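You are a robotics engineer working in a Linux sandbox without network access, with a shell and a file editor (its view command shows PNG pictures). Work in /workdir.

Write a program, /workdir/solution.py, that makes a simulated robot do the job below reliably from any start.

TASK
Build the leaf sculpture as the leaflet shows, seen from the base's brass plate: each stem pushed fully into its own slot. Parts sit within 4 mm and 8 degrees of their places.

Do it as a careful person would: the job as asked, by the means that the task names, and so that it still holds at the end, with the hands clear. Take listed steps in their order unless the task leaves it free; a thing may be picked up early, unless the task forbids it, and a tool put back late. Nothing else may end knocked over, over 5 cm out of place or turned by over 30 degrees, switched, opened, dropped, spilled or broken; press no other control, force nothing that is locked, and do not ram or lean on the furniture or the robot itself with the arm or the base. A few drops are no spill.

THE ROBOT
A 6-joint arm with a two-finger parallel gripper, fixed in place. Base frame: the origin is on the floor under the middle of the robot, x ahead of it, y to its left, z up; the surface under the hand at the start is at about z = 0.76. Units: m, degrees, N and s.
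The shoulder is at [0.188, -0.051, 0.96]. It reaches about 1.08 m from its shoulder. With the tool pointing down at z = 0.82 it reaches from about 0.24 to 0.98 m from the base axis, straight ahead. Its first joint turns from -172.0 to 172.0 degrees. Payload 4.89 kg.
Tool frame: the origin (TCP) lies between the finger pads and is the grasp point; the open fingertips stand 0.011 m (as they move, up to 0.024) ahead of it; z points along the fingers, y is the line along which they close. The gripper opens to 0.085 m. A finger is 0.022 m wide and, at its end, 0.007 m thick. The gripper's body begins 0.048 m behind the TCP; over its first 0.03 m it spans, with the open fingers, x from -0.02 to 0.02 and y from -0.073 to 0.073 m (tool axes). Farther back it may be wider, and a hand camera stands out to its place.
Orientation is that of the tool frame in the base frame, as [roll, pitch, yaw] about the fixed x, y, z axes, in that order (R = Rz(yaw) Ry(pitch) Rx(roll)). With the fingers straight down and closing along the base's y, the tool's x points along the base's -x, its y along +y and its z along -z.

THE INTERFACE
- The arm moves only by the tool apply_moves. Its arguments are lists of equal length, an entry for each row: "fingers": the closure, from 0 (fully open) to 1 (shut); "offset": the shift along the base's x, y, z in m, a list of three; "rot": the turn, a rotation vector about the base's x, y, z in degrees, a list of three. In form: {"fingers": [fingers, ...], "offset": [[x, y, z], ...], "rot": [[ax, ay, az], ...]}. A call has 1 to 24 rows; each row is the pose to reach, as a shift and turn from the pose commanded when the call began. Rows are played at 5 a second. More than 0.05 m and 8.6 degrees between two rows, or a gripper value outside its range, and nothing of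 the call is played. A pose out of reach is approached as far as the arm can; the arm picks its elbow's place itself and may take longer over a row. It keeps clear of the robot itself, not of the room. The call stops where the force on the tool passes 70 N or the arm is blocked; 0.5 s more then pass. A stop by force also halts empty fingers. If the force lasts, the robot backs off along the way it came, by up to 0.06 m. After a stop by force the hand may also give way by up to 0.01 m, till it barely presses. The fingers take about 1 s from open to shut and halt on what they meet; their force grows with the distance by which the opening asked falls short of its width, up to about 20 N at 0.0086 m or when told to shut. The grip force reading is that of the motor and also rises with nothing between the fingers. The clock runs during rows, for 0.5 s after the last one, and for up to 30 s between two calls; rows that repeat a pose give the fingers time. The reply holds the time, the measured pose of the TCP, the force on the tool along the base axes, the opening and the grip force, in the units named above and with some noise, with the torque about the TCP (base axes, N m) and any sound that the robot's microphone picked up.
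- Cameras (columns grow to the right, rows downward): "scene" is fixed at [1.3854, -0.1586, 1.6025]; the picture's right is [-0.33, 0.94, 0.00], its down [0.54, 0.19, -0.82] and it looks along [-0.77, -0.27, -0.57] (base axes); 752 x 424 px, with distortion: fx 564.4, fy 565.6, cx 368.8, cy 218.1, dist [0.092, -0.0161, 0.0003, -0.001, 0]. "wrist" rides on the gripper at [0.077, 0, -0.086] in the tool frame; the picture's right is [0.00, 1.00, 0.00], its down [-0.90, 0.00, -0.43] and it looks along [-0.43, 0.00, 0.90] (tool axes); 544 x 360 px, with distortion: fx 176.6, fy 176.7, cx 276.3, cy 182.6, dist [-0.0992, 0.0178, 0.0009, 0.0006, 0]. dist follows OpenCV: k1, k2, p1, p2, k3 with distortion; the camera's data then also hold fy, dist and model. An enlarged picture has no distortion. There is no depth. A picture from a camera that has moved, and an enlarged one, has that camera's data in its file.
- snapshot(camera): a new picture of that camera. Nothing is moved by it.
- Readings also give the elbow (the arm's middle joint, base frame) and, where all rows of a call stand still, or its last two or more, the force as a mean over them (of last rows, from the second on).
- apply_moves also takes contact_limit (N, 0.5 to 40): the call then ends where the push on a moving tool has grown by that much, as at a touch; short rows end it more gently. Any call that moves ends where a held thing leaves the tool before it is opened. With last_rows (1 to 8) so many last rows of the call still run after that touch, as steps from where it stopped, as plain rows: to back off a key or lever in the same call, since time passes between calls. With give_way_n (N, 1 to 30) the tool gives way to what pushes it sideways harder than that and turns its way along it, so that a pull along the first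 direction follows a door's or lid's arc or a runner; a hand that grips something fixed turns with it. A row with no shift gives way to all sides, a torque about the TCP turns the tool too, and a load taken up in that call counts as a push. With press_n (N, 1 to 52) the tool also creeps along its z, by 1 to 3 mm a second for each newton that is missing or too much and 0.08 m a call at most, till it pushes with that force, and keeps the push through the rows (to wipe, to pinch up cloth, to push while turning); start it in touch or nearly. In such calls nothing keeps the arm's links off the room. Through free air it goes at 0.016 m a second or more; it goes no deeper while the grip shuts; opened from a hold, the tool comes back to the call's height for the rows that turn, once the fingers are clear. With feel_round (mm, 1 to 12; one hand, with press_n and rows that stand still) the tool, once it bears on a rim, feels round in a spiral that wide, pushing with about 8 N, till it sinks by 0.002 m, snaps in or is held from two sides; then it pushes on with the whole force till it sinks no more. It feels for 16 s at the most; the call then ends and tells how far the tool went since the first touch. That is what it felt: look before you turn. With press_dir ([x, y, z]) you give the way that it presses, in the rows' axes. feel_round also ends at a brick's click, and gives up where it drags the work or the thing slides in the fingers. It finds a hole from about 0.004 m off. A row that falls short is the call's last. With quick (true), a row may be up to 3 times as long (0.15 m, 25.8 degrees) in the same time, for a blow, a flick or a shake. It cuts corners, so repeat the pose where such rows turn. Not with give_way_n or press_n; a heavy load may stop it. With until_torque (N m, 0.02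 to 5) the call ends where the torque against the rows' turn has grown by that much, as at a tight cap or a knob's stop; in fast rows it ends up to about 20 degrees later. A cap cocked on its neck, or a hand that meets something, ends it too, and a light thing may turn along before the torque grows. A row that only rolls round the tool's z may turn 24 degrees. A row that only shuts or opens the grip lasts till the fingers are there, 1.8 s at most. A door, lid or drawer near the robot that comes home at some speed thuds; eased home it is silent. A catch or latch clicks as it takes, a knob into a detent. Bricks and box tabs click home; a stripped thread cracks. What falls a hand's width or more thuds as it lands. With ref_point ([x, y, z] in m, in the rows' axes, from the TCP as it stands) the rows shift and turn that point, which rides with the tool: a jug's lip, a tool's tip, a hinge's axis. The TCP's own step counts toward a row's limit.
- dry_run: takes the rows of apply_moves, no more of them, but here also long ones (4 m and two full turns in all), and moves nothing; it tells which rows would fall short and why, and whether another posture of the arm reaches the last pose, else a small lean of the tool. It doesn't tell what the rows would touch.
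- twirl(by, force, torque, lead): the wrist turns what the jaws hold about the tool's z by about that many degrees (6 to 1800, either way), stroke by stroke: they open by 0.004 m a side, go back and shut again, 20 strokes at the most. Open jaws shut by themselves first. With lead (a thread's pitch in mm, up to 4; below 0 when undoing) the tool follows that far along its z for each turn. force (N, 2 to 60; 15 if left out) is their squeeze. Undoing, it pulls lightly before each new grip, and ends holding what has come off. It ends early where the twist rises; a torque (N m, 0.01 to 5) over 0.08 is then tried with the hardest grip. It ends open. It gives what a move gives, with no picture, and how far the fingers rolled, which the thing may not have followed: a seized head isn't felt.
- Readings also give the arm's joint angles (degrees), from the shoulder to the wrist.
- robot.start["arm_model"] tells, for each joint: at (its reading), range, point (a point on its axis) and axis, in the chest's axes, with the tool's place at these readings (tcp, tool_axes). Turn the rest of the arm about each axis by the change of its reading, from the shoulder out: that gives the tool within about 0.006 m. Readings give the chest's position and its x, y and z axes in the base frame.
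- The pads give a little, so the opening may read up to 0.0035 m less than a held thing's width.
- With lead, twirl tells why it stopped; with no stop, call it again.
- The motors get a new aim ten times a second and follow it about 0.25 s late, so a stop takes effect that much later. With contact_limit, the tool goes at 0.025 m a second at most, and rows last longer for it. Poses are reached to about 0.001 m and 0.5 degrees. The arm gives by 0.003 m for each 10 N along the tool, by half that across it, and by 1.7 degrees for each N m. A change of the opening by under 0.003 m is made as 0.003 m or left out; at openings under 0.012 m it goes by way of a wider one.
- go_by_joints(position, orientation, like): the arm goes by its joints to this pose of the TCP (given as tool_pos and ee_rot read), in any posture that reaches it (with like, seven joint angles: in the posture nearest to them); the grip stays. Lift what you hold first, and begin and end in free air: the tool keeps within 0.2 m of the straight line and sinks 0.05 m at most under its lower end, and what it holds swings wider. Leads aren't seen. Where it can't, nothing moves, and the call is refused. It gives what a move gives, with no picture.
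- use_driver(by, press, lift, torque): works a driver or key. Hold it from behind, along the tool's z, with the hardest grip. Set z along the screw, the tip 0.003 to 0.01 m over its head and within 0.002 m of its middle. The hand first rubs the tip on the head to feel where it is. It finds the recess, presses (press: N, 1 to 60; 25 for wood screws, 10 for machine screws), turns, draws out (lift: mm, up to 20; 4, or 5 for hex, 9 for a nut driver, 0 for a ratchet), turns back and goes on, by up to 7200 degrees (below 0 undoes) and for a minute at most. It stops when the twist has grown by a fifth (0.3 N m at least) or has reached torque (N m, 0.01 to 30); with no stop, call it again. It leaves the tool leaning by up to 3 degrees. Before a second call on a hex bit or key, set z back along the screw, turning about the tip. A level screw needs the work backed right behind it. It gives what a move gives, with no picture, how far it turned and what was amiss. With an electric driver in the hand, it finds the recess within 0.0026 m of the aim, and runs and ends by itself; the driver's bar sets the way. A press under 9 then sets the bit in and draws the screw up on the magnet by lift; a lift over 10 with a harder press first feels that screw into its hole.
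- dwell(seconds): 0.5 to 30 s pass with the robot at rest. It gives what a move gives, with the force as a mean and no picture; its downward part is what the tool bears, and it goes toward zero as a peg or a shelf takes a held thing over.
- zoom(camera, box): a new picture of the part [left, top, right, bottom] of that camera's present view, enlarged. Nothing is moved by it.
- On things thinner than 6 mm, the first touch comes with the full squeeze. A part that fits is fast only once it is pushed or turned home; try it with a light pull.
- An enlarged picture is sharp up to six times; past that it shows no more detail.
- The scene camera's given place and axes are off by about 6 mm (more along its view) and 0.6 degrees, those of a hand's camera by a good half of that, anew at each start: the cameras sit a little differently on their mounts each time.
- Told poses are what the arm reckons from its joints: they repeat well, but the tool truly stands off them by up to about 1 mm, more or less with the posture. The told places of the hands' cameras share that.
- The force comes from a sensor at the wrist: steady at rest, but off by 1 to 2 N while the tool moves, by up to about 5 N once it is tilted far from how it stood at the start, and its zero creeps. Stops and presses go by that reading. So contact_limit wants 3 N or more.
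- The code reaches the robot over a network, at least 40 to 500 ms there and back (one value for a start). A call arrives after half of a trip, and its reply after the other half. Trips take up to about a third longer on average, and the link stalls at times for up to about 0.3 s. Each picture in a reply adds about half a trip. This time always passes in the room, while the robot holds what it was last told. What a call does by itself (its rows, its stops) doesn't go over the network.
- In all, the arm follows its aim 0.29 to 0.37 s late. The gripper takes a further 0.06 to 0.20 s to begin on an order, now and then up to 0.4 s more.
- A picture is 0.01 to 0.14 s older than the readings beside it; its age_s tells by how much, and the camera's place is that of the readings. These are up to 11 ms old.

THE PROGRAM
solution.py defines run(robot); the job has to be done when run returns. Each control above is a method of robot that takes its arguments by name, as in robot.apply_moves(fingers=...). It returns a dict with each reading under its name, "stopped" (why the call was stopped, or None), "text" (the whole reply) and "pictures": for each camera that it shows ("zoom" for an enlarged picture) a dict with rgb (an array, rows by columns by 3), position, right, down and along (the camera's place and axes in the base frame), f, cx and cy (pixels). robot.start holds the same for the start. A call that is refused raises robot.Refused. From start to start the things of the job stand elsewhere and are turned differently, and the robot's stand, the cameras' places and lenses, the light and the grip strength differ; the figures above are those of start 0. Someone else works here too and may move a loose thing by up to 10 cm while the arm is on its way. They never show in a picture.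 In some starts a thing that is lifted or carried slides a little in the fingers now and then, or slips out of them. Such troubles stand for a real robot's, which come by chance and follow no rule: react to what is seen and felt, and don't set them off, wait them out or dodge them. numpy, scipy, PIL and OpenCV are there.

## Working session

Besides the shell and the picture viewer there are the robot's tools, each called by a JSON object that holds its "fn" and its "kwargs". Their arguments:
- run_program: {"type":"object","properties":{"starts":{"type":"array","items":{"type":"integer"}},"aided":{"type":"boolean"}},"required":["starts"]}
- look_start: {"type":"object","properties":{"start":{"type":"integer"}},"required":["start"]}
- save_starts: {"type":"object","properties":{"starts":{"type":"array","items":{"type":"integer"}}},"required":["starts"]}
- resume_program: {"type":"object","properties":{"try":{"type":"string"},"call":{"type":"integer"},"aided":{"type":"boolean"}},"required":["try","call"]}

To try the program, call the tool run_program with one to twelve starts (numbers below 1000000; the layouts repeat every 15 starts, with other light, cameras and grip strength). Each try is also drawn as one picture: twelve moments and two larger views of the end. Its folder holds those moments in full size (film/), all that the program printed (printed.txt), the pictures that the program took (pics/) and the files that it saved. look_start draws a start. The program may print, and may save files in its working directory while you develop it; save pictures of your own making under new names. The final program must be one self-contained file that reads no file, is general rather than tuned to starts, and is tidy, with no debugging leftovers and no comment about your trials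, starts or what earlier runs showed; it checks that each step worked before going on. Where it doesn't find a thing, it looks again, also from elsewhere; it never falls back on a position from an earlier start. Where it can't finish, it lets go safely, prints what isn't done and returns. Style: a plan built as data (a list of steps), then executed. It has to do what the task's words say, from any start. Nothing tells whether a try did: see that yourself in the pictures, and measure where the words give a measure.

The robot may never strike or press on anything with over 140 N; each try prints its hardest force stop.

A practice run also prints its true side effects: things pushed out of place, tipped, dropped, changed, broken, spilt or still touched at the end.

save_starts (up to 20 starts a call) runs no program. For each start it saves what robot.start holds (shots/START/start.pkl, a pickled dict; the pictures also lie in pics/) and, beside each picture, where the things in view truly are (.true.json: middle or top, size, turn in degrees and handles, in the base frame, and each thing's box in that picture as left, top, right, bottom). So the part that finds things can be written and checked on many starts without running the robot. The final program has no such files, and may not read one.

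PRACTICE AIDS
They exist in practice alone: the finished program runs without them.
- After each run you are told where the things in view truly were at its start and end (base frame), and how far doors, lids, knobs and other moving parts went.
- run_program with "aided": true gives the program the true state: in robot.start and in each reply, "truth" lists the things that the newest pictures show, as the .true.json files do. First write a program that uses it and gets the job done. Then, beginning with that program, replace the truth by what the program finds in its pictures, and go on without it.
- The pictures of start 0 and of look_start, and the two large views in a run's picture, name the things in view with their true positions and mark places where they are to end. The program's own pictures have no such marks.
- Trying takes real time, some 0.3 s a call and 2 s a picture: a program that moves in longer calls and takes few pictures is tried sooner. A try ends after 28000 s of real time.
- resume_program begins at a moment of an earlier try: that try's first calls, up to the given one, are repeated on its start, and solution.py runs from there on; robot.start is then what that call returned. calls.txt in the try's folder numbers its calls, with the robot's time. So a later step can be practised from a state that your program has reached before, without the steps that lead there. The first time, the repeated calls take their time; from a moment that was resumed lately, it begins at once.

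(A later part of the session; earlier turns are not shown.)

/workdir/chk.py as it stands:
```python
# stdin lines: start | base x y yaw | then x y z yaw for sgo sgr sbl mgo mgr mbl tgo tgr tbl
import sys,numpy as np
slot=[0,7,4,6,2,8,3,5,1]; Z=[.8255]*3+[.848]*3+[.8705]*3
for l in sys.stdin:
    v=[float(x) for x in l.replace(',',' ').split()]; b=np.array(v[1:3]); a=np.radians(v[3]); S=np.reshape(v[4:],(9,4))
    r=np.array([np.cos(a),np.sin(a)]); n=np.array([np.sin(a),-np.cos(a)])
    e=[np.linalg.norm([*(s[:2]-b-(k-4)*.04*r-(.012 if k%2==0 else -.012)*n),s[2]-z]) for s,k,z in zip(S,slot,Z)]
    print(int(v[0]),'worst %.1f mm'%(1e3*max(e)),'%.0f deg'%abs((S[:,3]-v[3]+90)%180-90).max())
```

{"fn": "run_program", "kwargs": {"starts": [220,221,222,223]}}

```text
start 220: the program ran to its end; ended at 1331 s after 902 calls; force stops 0; side effects: none; picture: runs/058_start220/film.png
truly, at the start (base frame, m): sculpture base middle [0.196, -0.437, 0.776], turned -27.0 degrees; short gold leaf stem middle [0.725, -0.547, 0.765], turned -51.0 degrees; short green leaf stem middle [0.782, -0.53, 0.765], turned -25.0 degrees; short black leaf stem middle [0.583, -0.588, 0.765], turned 25.0 degrees; medium gold leaf stem middle [0.515, -0.311, 0.765], turned 133.0 degrees; medium green leaf stem middle [0.57, -0.432, 0.84], turned -180.0 degrees; medium black leaf stem middle [0.746, -0.538, 0.775], turned -42.0 degrees; tall gold leaf stem middle [0.664, -0.345, 0.787], turned -119.0 degrees; tall green leaf stem middle [0.7, -0.497, 0.863], turned -180.0 degrees; tall black leaf stem middle [0.846, -0.412, 0.774], turned 177.0 degrees; sculpture leaflet middle [0.326, -0.683, 0.893], turned -179.0 degrees
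truly, at the end (base frame, m): sculpture base middle [0.196, -0.437, 0.776], turned -27.0 degrees; short gold leaf stem middle [0.048, -0.375, 0.826], turned 152.0 degrees; short green leaf stem middle [0.308, -0.481, 0.826], turned -27.0 degrees; short black leaf stem middle [0.191, -0.448, 0.826], turned -28.0 degrees; medium gold leaf stem middle [0.262, -0.484, 0.848], turned -29.0 degrees; medium green leaf stem middle [0.119, -0.411, 0.848], turned -29.0 degrees; medium black leaf stem middle [0.333, -0.52, 0.848], turned -27.0 degrees; tall gold leaf stem middle [0.166, -0.408, 0.871], turned 153.0 degrees; tall green leaf stem middle [0.237, -0.444, 0.871], turned 153.0 degrees; tall black leaf stem middle [0.095, -0.371, 0.871], turned -30.0 degrees; sculpture leaflet middle [0.326, -0.683, 0.893], turned -179.0 degrees; teaspoon middle [-0.09, -0.64, 0.767], turned 80.0 degrees; mug middle [-0.21, -0.65, 0.807], turned 150.0 degrees
truly, parts that move: remote power key slides from 0 (shut) to 2 (open) mm: -0 at the start, -0 to -0 on the way, -0 at the end; remote louder key slides from 0 (shut) to 2 (open) mm: -0 at the start, -0 to -0 on the way, -0 at the end; remote channel key slides from 0 (shut) to 2 (open) mm: -0 at the start, -0 to -0 on the way, -0 at the end; remote quieter key slides from 0 (shut) to 2 (open) mm: -0 at the start, -0 to -0 on the way, -0 at the end; remote mute key slides from 0 (shut) to 2 (open) mm: -0 at the start, -0 to -0 on the way, -0 at the end; spray trigger turns from 0 (shut) to 20 (open) degrees: -0 at the start, -0 to -0 on the way, -0 at the end; left table drawer slides from 0 (shut) to 330 (open) mm: 0 at the start, 0 to 0 on the way, 0 at the end; right table drawer slides from 0 (shut) to 330 (open) mm: 0 at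 the start, 0 to 0 on the way, 0 at the end
tall black stem: it would not go into its hole
The sculpture is built.

start 221: the program ran to its end; ended at 840 s after 580 calls; force stops 0; side effects: none; picture: runs/058_start221/film.png
truly, at the start (base frame, m): sculpture base middle [0.226, -0.547, 0.776], turned 177.0 degrees; short gold leaf stem middle [0.651, -0.492, 0.765], turned 170.0 degrees; short green leaf stem middle [0.655, -0.386, 0.765], turned 172.0 degrees; short black leaf stem middle [0.444, -0.474, 0.788], turned -93.0 degrees; medium gold leaf stem middle [0.435, -0.316, 0.765], turned 112.0 degrees; medium green leaf stem middle [0.651, -0.314, 0.765], turned -117.0 degrees; medium black leaf stem middle [0.721, -0.437, 0.768], turned 90.0 degrees; tall gold leaf stem middle [0.47, -0.505, 0.863], turned 180.0 degrees; tall green leaf stem middle [0.468, -0.65, 0.765], turned 179.0 degrees; tall black leaf stem middle [0.65, -0.328, 0.772], turned -111.0 degrees; leaf packing block middle [0.535, -0.432, 0.772], turned 180.0 degrees
truly, at the end (base frame, m): sculpture base middle [0.226, -0.547, 0.776], turned 177.0 degrees; short gold leaf stem middle [0.386, -0.544, 0.826], turned -4.0 degrees; short green leaf stem middle [0.105, -0.552, 0.826], turned -5.0 degrees; short black leaf stem middle [0.227, -0.535, 0.826], turned 177.0 degrees; medium gold leaf stem middle [0.147, -0.53, 0.848], turned -5.0 degrees; medium green leaf stem middle [0.307, -0.539, 0.848], turned -4.0 degrees; medium black leaf stem middle [0.067, -0.526, 0.848], turned -5.0 degrees; tall gold leaf stem middle [0.265, -0.561, 0.871], turned 175.0 degrees; tall green leaf stem middle [0.185, -0.557, 0.871], turned 175.0 degrees; tall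 black leaf stem middle [0.345, -0.566, 0.871], turned 174.0 degrees; sculpture leaflet middle [0.2, -0.705, 0.893], turned 180.0 degrees; yellow tulip middle [0.226, -0.858, 0.768], turned 5.0 degrees; tumbler middle [-0.03, -0.87, 0.806], turned 180.0 degrees; lid middle [0.08, -1.02, 0.97], turned -180.0 degrees; orange tulip middle [0.207, -0.907, 0.768], turned 1.0 degrees
truly, parts that move: remote power key slides from 0 (shut) to 2 (open) mm: -0 at the start, -0 to -0 on the way, -0 at the end; remote louder key slides from 0 (shut) to 2 (open) mm: -0 at the start, -0 to -0 on the way, -0 at the end; remote quieter key slides from 0 (shut) to 2 (open) mm: -0 at the start, -0 to -0 on the way, -0 at the end; remote channel key slides from 0 (shut) to 2 (open) mm: -0 at the start, -0 to -0 on the way, -0 at the end; remote mute key slides from 0 (shut) to 2 (open) mm: -0 at the start, -0 to -0 on the way, -0 at the end; spray trigger turns from 0 (shut) to 20 (open) degrees: -0 at the start, -0 to -0 on the way, -0 at the end; left table drawer slides from 0 (shut) to 330 (open) mm: 0 at the start, 0 to 0 on the way, 0 at the end; right table drawer slides from 0 (shut) to 330 (open) mm: 0 at the start, 0 to 0 on the way, 0 at the end
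The sculpture is built.

start 222: the program ran to its end; ended at 1049 s after 645 calls; force stops 0; side effects: none; picture: runs/058_start222/film.png
truly, at the start (base frame, m): sculpture base middle [0.27, -0.572, 0.776], turned -154.0 degrees; short gold leaf stem middle [0.56, -0.408, 0.765], turned 109.0 degrees; short green leaf stem middle [0.754, -0.412, 0.765], turned 57.0 degrees; short black leaf stem middle [0.512, -0.513, 0.765], turned -175.0 degrees; medium gold leaf stem middle [0.669, -0.461, 0.787], turned -138.0 degrees; medium green leaf stem middle [0.467, -0.651, 0.765], turned -42.0 degrees; medium black leaf stem middle [0.817, -0.508, 0.774], turned 171.0 degrees; tall gold leaf stem middle [0.628, -0.649, 0.765], turned 88.0 degrees; tall green leaf stem middle [0.756, -0.599, 0.765], turned 4.0 degrees; tall black leaf stem middle [0.617, -0.711, 0.787], turned 86.0 degrees
truly, at the end (base frame, m): sculpture base middle [0.27, -0.572, 0.776], turned -154.0 degrees; short gold leaf stem middle [0.408, -0.492, 0.826], turned 25.0 degrees; short green leaf stem middle [0.167, -0.635, 0.826], turned 26.0 degrees; short black leaf stem middle [0.264, -0.561, 0.826], turned 25.0 degrees; medium gold leaf stem middle [0.192, -0.596, 0.848], turned -155.0 degrees; medium green leaf stem middle [0.337, -0.526, 0.848], turned 25.0 degrees; medium black leaf stem middle [0.12, -0.631, 0.848], turned -155.0 degrees; tall gold leaf stem middle [0.311, -0.565, 0.871], turned 25.0 degrees; tall green leaf stem middle [0.239, -0.6, 0.871], turned 25.0 degrees; tall black leaf stem middle [0.383, -0.53, 0.871], turned 26.0 degrees; sculpture leaflet middle [0.297, -0.803, 0.893], turned -180.0 degrees; teaspoon middle [-0.09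, -0.74, 0.767], turned 80.0 degrees
truly, parts that move: remote power key slides from 0 (shut) to 2 (open) mm: -0 at the start, -0 to -0 on the way, -0 at the end; remote louder key slides from 0 (shut) to 2 (open) mm: -0 at the start, -0 to -0 on the way, -0 at the end; remote channel key slides from 0 (shut) to 2 (open) mm: -0 at the start, -0 to -0 on the way, -0 at the end; remote quieter key slides from 0 (shut) to 2 (open) mm: -0 at the start, -0 to -0 on the way, -0 at the end; remote mute key slides from 0 (shut) to 2 (open) mm: -0 at the start, -0 to -0 on the way, -0 at the end; spray trigger turns from 0 (shut) to 20 (open) degrees: -0 at the start, -0 to -0 on the way, -0 at the end; left table drawer slides from 0 (shut) to 330 (open) mm: 0 at the start, 0 to 0 on the way, 0 at the end; right table drawer slides from 0 (shut) to 330 (open) mm: 0 at the start, 0 to 0 on the way, 0 at the end
tall gold stem: held so, it leaves no room for the hand
The sculpture is built.

start 223: the program ran to its end; ended at 1298 s after 774 calls; force stops 0; side effects: none; picture: runs/058_start223/film.png
truly, at the start (base frame, m): sculpture base middle [0.183, -0.474, 0.776], turned 147.0 degrees; short gold leaf stem middle [0.729, -0.415, 0.765], turned 56.0 degrees; short green leaf stem middle [0.609, -0.361, 0.765], turned -94.0 degrees; short black leaf stem middle [0.52, -0.417, 0.818], turned -180.0 degrees; medium gold leaf stem middle [0.589, -0.611, 0.778], turned 47.0 degrees; medium green leaf stem middle [0.697, -0.574, 0.765], turned 151.0 degrees; medium black leaf stem middle [0.765, -0.395, 0.765], turned -144.0 degrees; tall gold leaf stem middle [0.778, -0.538, 0.774], turned -37.0 degrees; tall green leaf stem middle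 [0.763, -0.671, 0.768], turned 46.0 degrees; tall black leaf stem middle [0.566, -0.405, 0.787], turned -130.0 degrees
truly, at the end (base frame, m): sculpture base middle [0.183, -0.474, 0.776], turned 147.0 degrees; short gold leaf stem middle [0.324, -0.552, 0.826], turned -33.0 degrees; short green leaf stem middle [0.076, -0.419, 0.826], turned 145.0 degrees; short black leaf stem middle [0.19, -0.464, 0.826], turned 148.0 degrees; medium gold leaf stem middle [0.123, -0.42, 0.848], turned -35.0 degrees; medium green leaf stem middle [0.257, -0.508, 0.848], turned -33.0 degrees; medium black leaf stem middle [0.056, -0.377, 0.848], turned 145.0 degrees; tall gold leaf stem middle [0.21, -0.506, 0.871], turned -34.0 degrees; tall green leaf stem middle [0.143, -0.462, 0.871], turned 148.0 degrees; tall black leaf stem middle [0.277, -0.55, 0.871], turned 147.0 degrees; sculpture leaflet middle [0.195, -0.748, 0.893], turned 179.0 degrees; teaspoon middle [-0.14, -0.69, 0.767], turned 80.0 degrees
truly, parts that move: remote power key slides from 0 (shut) to 2 (open) mm: -0 at the start, -0 to -0 on the way, -0 at the end; remote louder key slides from 0 (shut) to 2 (open) mm: -0 at the start, -0 to -0 on the way, -0 at the end; remote channel key slides from 0 (shut) to 2 (open) mm: -0 at the start, -0 to -0 on the way, -0 at the end; remote quieter key slides from 0 (shut) to 2 (open) mm: -0 at the start, -0 to -0 on the way, -0 at the end; remote mute key slides from 0 (shut) to 2 (open) mm: -0 at the start, -0 to -0 on the way, -0 at the end; spray trigger turns from 0 (shut) to 20 (open) degrees: -0 at the start, -0 to -0 on the way, -0 at the end; left table drawer slides from 0 (shut) to 330 (open) mm: 0 at the start, 0 to 0 on the way, 0 at the end; right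 table drawer slides from 0 (shut) to 330 (open) mm: 0 at the start, 0 to 0 on the way, 0 at the end
short green stem: the stem slipped out of the fingers
short green stem: stopped in row 5: the held thing left the tool; the commanded pose is now the measured one
medium green stem: held so, it leaves no room for the hand
medium black stem: held so, it leaves no room for the hand
tall gold stem: the stem slipped out of the fingers
The sculpture is built.
```

```bash
cd /workdir; python3 chk.py <<'EOF'
220 0.196 -0.437 -27 0.048 -0.375 0.826 152 0.308 -0.481 0.826 -27 0.191 -0.448 0.826 -28 0.262 -0.484 0.848 -29 0.119 -0.411 0.848 -29 0.333 -0.52 0.848 -27 0.166 -0.408 0.871 153 0.237 -0.444 0.871 153 0.095 -0.371 0.871 -30
221 0.226 -0.547 177 0.386 -0.544 0.826 -4 0.105 -0.552 0.826 -5 0.227 -0.535 0.826 177 0.147 -0.53 0.848 -5 0.307 -0.539 0.848 -4 0.067 -0.526 0.848 -5 0.265 -0.561 0.871 175 0.185 -0.557 0.871 175 0.345 -0.566 0.871 174
222 0.27 -0.572 -154 0.408 -0.492 0.826 25 0.167 -0.635 0.826 26 0.264 -0.561 0.826 25 0.192 -0.596 0.848 -155 0.337 -0.526 0.848 25 0.12 -0.631 0.848 -155 0.311 -0.565 0.871 25 0.239 -0.6 0.871 25 0.383 -0.53 0.871 26
223 0.183 -0.474 147 0.324 -0.552 0.826 -33 0.076 -0.419 0.826 145 0.19 -0.464 0.826 148 0.123 -0.42 0.848 -35 0.257 -0.508 0.848 -33 0.056 -0.377 0.848 145 0.21 -0.506 0.871 -34 0.143 -0.462 0.871 148 0.277 -0.55 0.871 147
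EOF
cmp solution.py final_v3.py
```

```text
220 worst 1.1 mm 3 deg
221 worst 1.0 mm 3 deg
222 worst 1.2 mm 1 deg
223 worst 1.1 mm 2 deg
```

{"fn": "run_program", "kwargs": {"starts": [224,225,226]}}

```text
start 224: the program ran to its end; ended at 1125 s after 646 calls; force stops 0; side effects: none; picture: runs/059_start224/film.png
truly, at the start (base frame, m): sculpture base middle [0.201, -0.451, 0.776], turned -158.0 degrees; short gold leaf stem middle [0.708, -0.387, 0.765], turned -58.0 degrees; short green leaf stem middle [0.448, -0.505, 0.787], turned -107.0 degrees; short black leaf stem middle [0.542, -0.363, 0.765], turned 101.0 degrees; medium gold leaf stem middle [0.535, -0.482, 0.84], turned 180.0 degrees; medium green leaf stem middle [0.488, -0.663, 0.774], turned 82.0 degrees; medium black leaf stem middle [0.725, -0.588, 0.765], turned -95.0 degrees; tall gold leaf stem middle [0.593, -0.691, 0.765], turned 6.0 degrees; tall green leaf stem middle [0.71, -0.373, 0.769], turned -108.0 degrees; tall black leaf stem middle [0.685, -0.665, 0.767], turned -138.0 degrees
truly, at the end (base frame, m): sculpture base middle [0.201, -0.451, 0.776], turned -158.0 degrees; short gold leaf stem middle [0.344, -0.379, 0.826], turned 22.0 degrees; short green leaf stem middle [0.095, -0.508, 0.826], turned -158.0 degrees; short black leaf stem middle [0.197, -0.44, 0.826], turned -158.0 degrees; medium gold leaf stem middle [0.123, -0.471, 0.848], turned -160.0 degrees; medium green leaf stem middle [0.271, -0.41, 0.848], turned 24.0 degrees; medium black leaf stem middle [0.049, -0.501, 0.848], turned -158.0 degrees; tall gold leaf stem middle [0.243, -0.447, 0.871], turned -158.0 degrees; tall green leaf stem middle [0.169, -0.478,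 0.871], turned -158.0 degrees; tall black leaf stem middle [0.317, -0.417, 0.871], turned 22.0 degrees; sculpture leaflet middle [0.243, -0.744, 0.893], turned -178.0 degrees
truly, parts that move: remote power key slides from 0 (shut) to 2 (open) mm: -0 at the start, -0 to -0 on the way, -0 at the end; remote louder key slides from 0 (shut) to 2 (open) mm: -0 at the start, -0 to -0 on the way, -0 at the end; remote channel key slides from 0 (shut) to 2 (open) mm: -0 at the start, -0 to -0 on the way, -0 at the end; remote quieter key slides from 0 (shut) to 2 (open) mm: -0 at the start, -0 to -0 on the way, -0 at the end; remote mute key slides from 0 (shut) to 2 (open) mm: -0 at the start, -0 to -0 on the way, -0 at the end; spray trigger turns from 0 (shut) to 20 (open) degrees: -0 at the start, -0 to -0 on the way, -0 at the end; left table drawer slides from 0 (shut) to 330 (open) mm: 0 at the start, 0 to 0 on the way, 0 at the end; right table drawer slides from 0 (shut) to 330 (open) mm: 0 at the start, 0 to 0 on the way, 0 at the end
tall green stem: it turns in the fingers
The sculpture is built.

start 225: the program ran to its end; ended at 1311 s after 858 calls; force stops 0; side effects: none; picture: runs/059_start225/film.png
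truly, at the start (base frame, m): sculpture base middle [0.026, -0.546, 0.776], turned 14.0 degrees; short gold leaf stem middle [0.693, -0.625, 0.765], turned 80.0 degrees; short green leaf stem middle [0.44, -0.404, 0.765], turned 90.0 degrees; short black leaf stem middle [0.611, -0.663, 0.765], turned -95.0 degrees; medium gold leaf stem middle [0.719, -0.506, 0.765], turned -135.0 degrees; medium green leaf stem middle [0.369, -0.531, 0.765], turned 136.0 degrees; medium black leaf stem middle [0.658, -0.42, 0.765], turned -113.0 degrees; tall gold leaf stem middle [0.558, -0.757, 0.774], turned 90.0 degrees; tall green leaf stem middle [0.438, -0.695, 0.765], turned 20.0 degrees; tall black leaf stem middle [0.678, -0.625, 0.774], turned 107.0 degrees; sculpture leaflet middle [0.198, -0.78, 0.893], turned 171.0 degrees; leaf packing block middle [0.535, -0.532, 0.772], turned 180.0 degrees
truly, at the end (base frame, m): sculpture base middle [0.026, -0.546, 0.776], turned 14.0 degrees; short gold leaf stem middle [-0.127, -0.595, 0.826], turned -167.0 degrees; short green leaf stem middle [0.14, -0.506, 0.826], turned 15.0 degrees; short black leaf stem middle [0.029, -0.558, 0.826], turned -167.0 degrees; medium gold leaf stem middle [0.106, -0.539, 0.848], turned 12.0 degrees; medium green leaf stem middle [-0.049, -0.577, 0.848], turned 14.0 degrees; medium black leaf stem middle [0.184, -0.52, 0.848], turned -167.0 degrees; tall gold leaf stem middle [-0.016, -0.544, 0.871], turned 13.0 degrees; tall green leaf stem middle [0.062, -0.525, 0.871], turned -168.0 degrees; tall black leaf stem middle [-0.094, -0.563, 0.871], turned 11.0 degrees; sculpture leaflet middle [0.198, -0.78, 0.893], turned 171.0 degrees; teaspoon middle [-0.19, -0.74, 0.767], turned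 80.0 degrees
truly, parts that move: remote power key slides from 0 (shut) to 2 (open) mm: -0 at the start, -0 to -0 on the way, -0 at the end; remote louder key slides from 0 (shut) to 2 (open) mm: -0 at the start, -0 to -0 on the way, -0 at the end; remote channel key slides from 0 (shut) to 2 (open) mm: -0 at the start, -0 to -0 on the way, -0 at the end; remote mute key slides from 0 (shut) to 2 (open) mm: -0 at the start, -0 to -0 on the way, -0 at the end; remote quieter key slides from 0 (shut) to 2 (open) mm: -0 at the start, -0 to -0 on the way, -0 at the end; spray trigger turns from 0 (shut) to 20 (open) degrees: -0 at the start, -0 to -0 on the way, -0 at the end; left table drawer slides from 0 (shut) to 330 (open) mm: 0 at the start, 0 to 0 on the way, 0 at the end; right table drawer slides from 0 (shut) to 330 (open) mm: 0 at the start, 0 to 0 on the way, 0 at the end
tall gold stem: held so, it leaves no room for the hand
The sculpture is built.

start 226: the program ran to its end; ended at 907 s after 592 calls; force stops 0; side effects: none; picture: runs/059_start226/film.png
truly, at the start (base frame, m): sculpture base middle [0.207, -0.492, 0.776], turned -27.0 degrees; short gold leaf stem middle [0.567, -0.396, 0.787], turned -175.0 degrees; short green leaf stem middle [0.678, -0.634, 0.765], turned -10.0 degrees; short black leaf stem middle [0.534, -0.597, 0.773], turned -81.0 degrees; medium gold leaf stem middle [0.828, -0.496, 0.77], turned -139.0 degrees; medium green leaf stem middle [0.737, -0.372, 0.765], turned -127.0 degrees; medium black leaf stem middle [0.835, -0.485, 0.765], turned 88.0 degrees; tall gold leaf stem middle [0.534, -0.61, 0.765], turned 35.0 degrees; tall green leaf stem middle [0.802, -0.623, 0.765],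 turned 73.0 degrees; tall black leaf stem middle [0.58, -0.49, 0.787], turned -129.0 degrees; leaf packing block middle [0.635, -0.482, 0.772], turned -180.0 degrees
truly, at the end (base frame, m): sculpture base middle [0.207, -0.492, 0.776], turned -27.0 degrees; short gold leaf stem middle [0.059, -0.428, 0.826], turned -28.0 degrees; short green leaf stem middle [0.319, -0.536, 0.826], turned -28.0 degrees; short black leaf stem middle [0.201, -0.502, 0.826], turned 151.0 degrees; medium gold leaf stem middle [0.273, -0.539, 0.848], turned 151.0 degrees; medium green leaf stem middle [0.13, -0.465, 0.848], turned -29.0 degrees; medium black leaf stem middle [0.343, -0.576, 0.848], turned -29.0 degrees; tall gold leaf stem middle [0.177, -0.463, 0.871], turned -29.0 degrees; tall green leaf stem middle [0.248, -0.499, 0.871], turned -30.0 degrees; tall black leaf stem middle [0.106, -0.426, 0.871], turned 151.0 degrees; sculpture leaflet middle [0.278, -0.739, 0.893], turned -178.0 degrees; teaspoon middle [-0.09, -0.69, 0.767], turned 80.0 degrees
truly, parts that move: remote power key slides from 0 (shut) to 2 (open) mm: -0 at the start, -0 to -0 on the way, -0 at the end; remote channel key slides from 0 (shut) to 2 (open) mm: -0 at the start, -0 to -0 on the way, -0 at the end; remote louder key slides from 0 (shut) to 2 (open) mm: -0 at the start, -0 to -0 on the way, -0 at the end; spray trigger turns from 0 (shut) to 20 (open) degrees: -0 at the start, -0 to -0 on the way, -0 at the end; left table drawer slides from 0 (shut) to 330 (open) mm: 0 at the start, 0 to 0 on the way, 0 at the end; remote mute key slides from 0 (shut) to 2 (open) mm: -0 at the start, -0 to -0 on the way, -0 at the end; remote quieter key slides from 0 (shut) to 2 (open) mm: -0 at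 the start, -0 to -0 on the way, -0 at the end; right table drawer slides from 0 (shut) to 330 (open) mm: 0 at the start, 0 to 0 on the way, 0 at the end
The sculpture is built.
```

```bash
cd /workdir; python3 chk.py <<'EOF'
224 0.201 -0.451 -158 0.344 -0.379 0.826 22 0.095 -0.508 0.826 -158 0.197 -0.44 0.826 -158 0.123 -0.471 0.848 -160 0.271 -0.41 0.848 24 0.049 -0.501 0.848 -158 0.243 -0.447 0.871 -158 0.169 -0.478 0.871 -158 0.317 -0.417 0.871 22
225 0.026 -0.546 14 -0.127 -0.595 0.826 -167 0.14 -0.506 0.826 15 0.029 -0.558 0.826 -167 0.106 -0.539 0.848 12 -0.049 -0.577 0.848 14 0.184 -0.52 0.848 -167 -0.016 -0.544 0.871 13 0.062 -0.525 0.871 -168 -0.094 -0.563 0.871 11
226 0.207 -0.492 -27 0.059 -0.428 0.826 -28 0.319 -0.536 0.826 -28 0.201 -0.502 0.826 151 0.273 -0.539 0.848 151 0.13 -0.465 0.848 -29 0.343 -0.576 0.848 -29 0.177 -0.463 0.871 -29 0.248 -0.499 0.871 -30 0.106 -0.426 0.871 151
EOF
cmp solution.py final_v3.py && cmp solution.py runs/059_start226/solution.py && echo "solution.py is the tried build"; grep -c "open(\|truth\|pickle" solution.py
for r in runs/052_* runs/053_* runs/058_* runs/059_*; do echo "$r $(grep -c 'slipped\|left the tool' $r/printed.txt)"; done
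```

```text
224 worst 1.5 mm 2 deg
225 worst 1.6 mm 3 deg
226 worst 2.1 mm 3 deg
solution.py is the tried build
0
runs/052_start212 1
runs/052_start213 2
runs/052_start214 0
runs/052_start215 1
runs/053_start216 2
runs/053_start217 2
runs/053_start218 1
runs/053_start219 3
runs/058_start220 0
runs/058_start221 0
runs/058_start222 0
runs/058_start223 3
runs/059_start224 0
runs/059_start225 0
runs/059_start226 0
```

View /workdir/runs/059_start226/film.png

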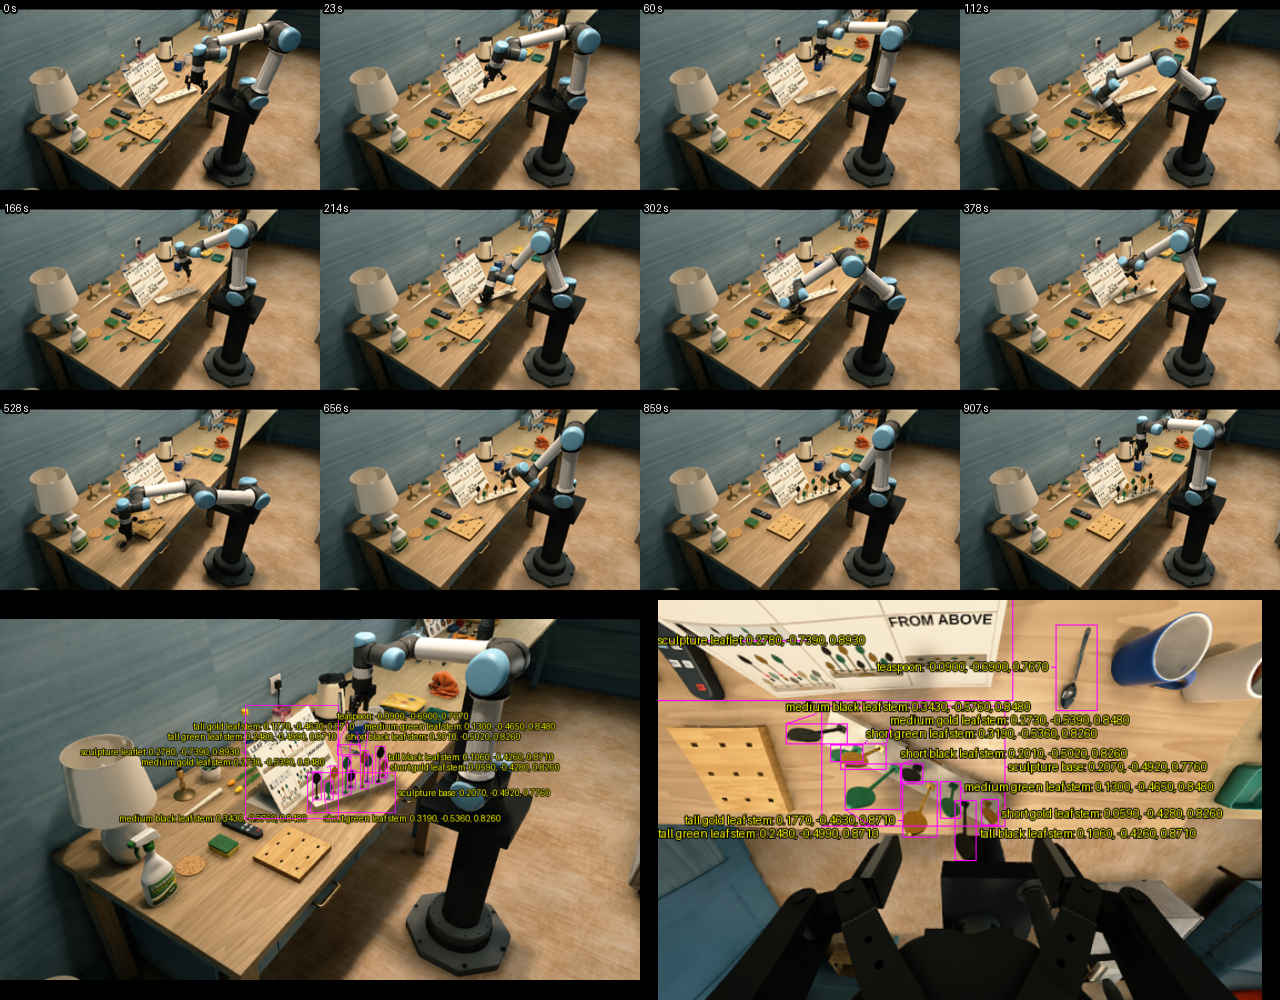

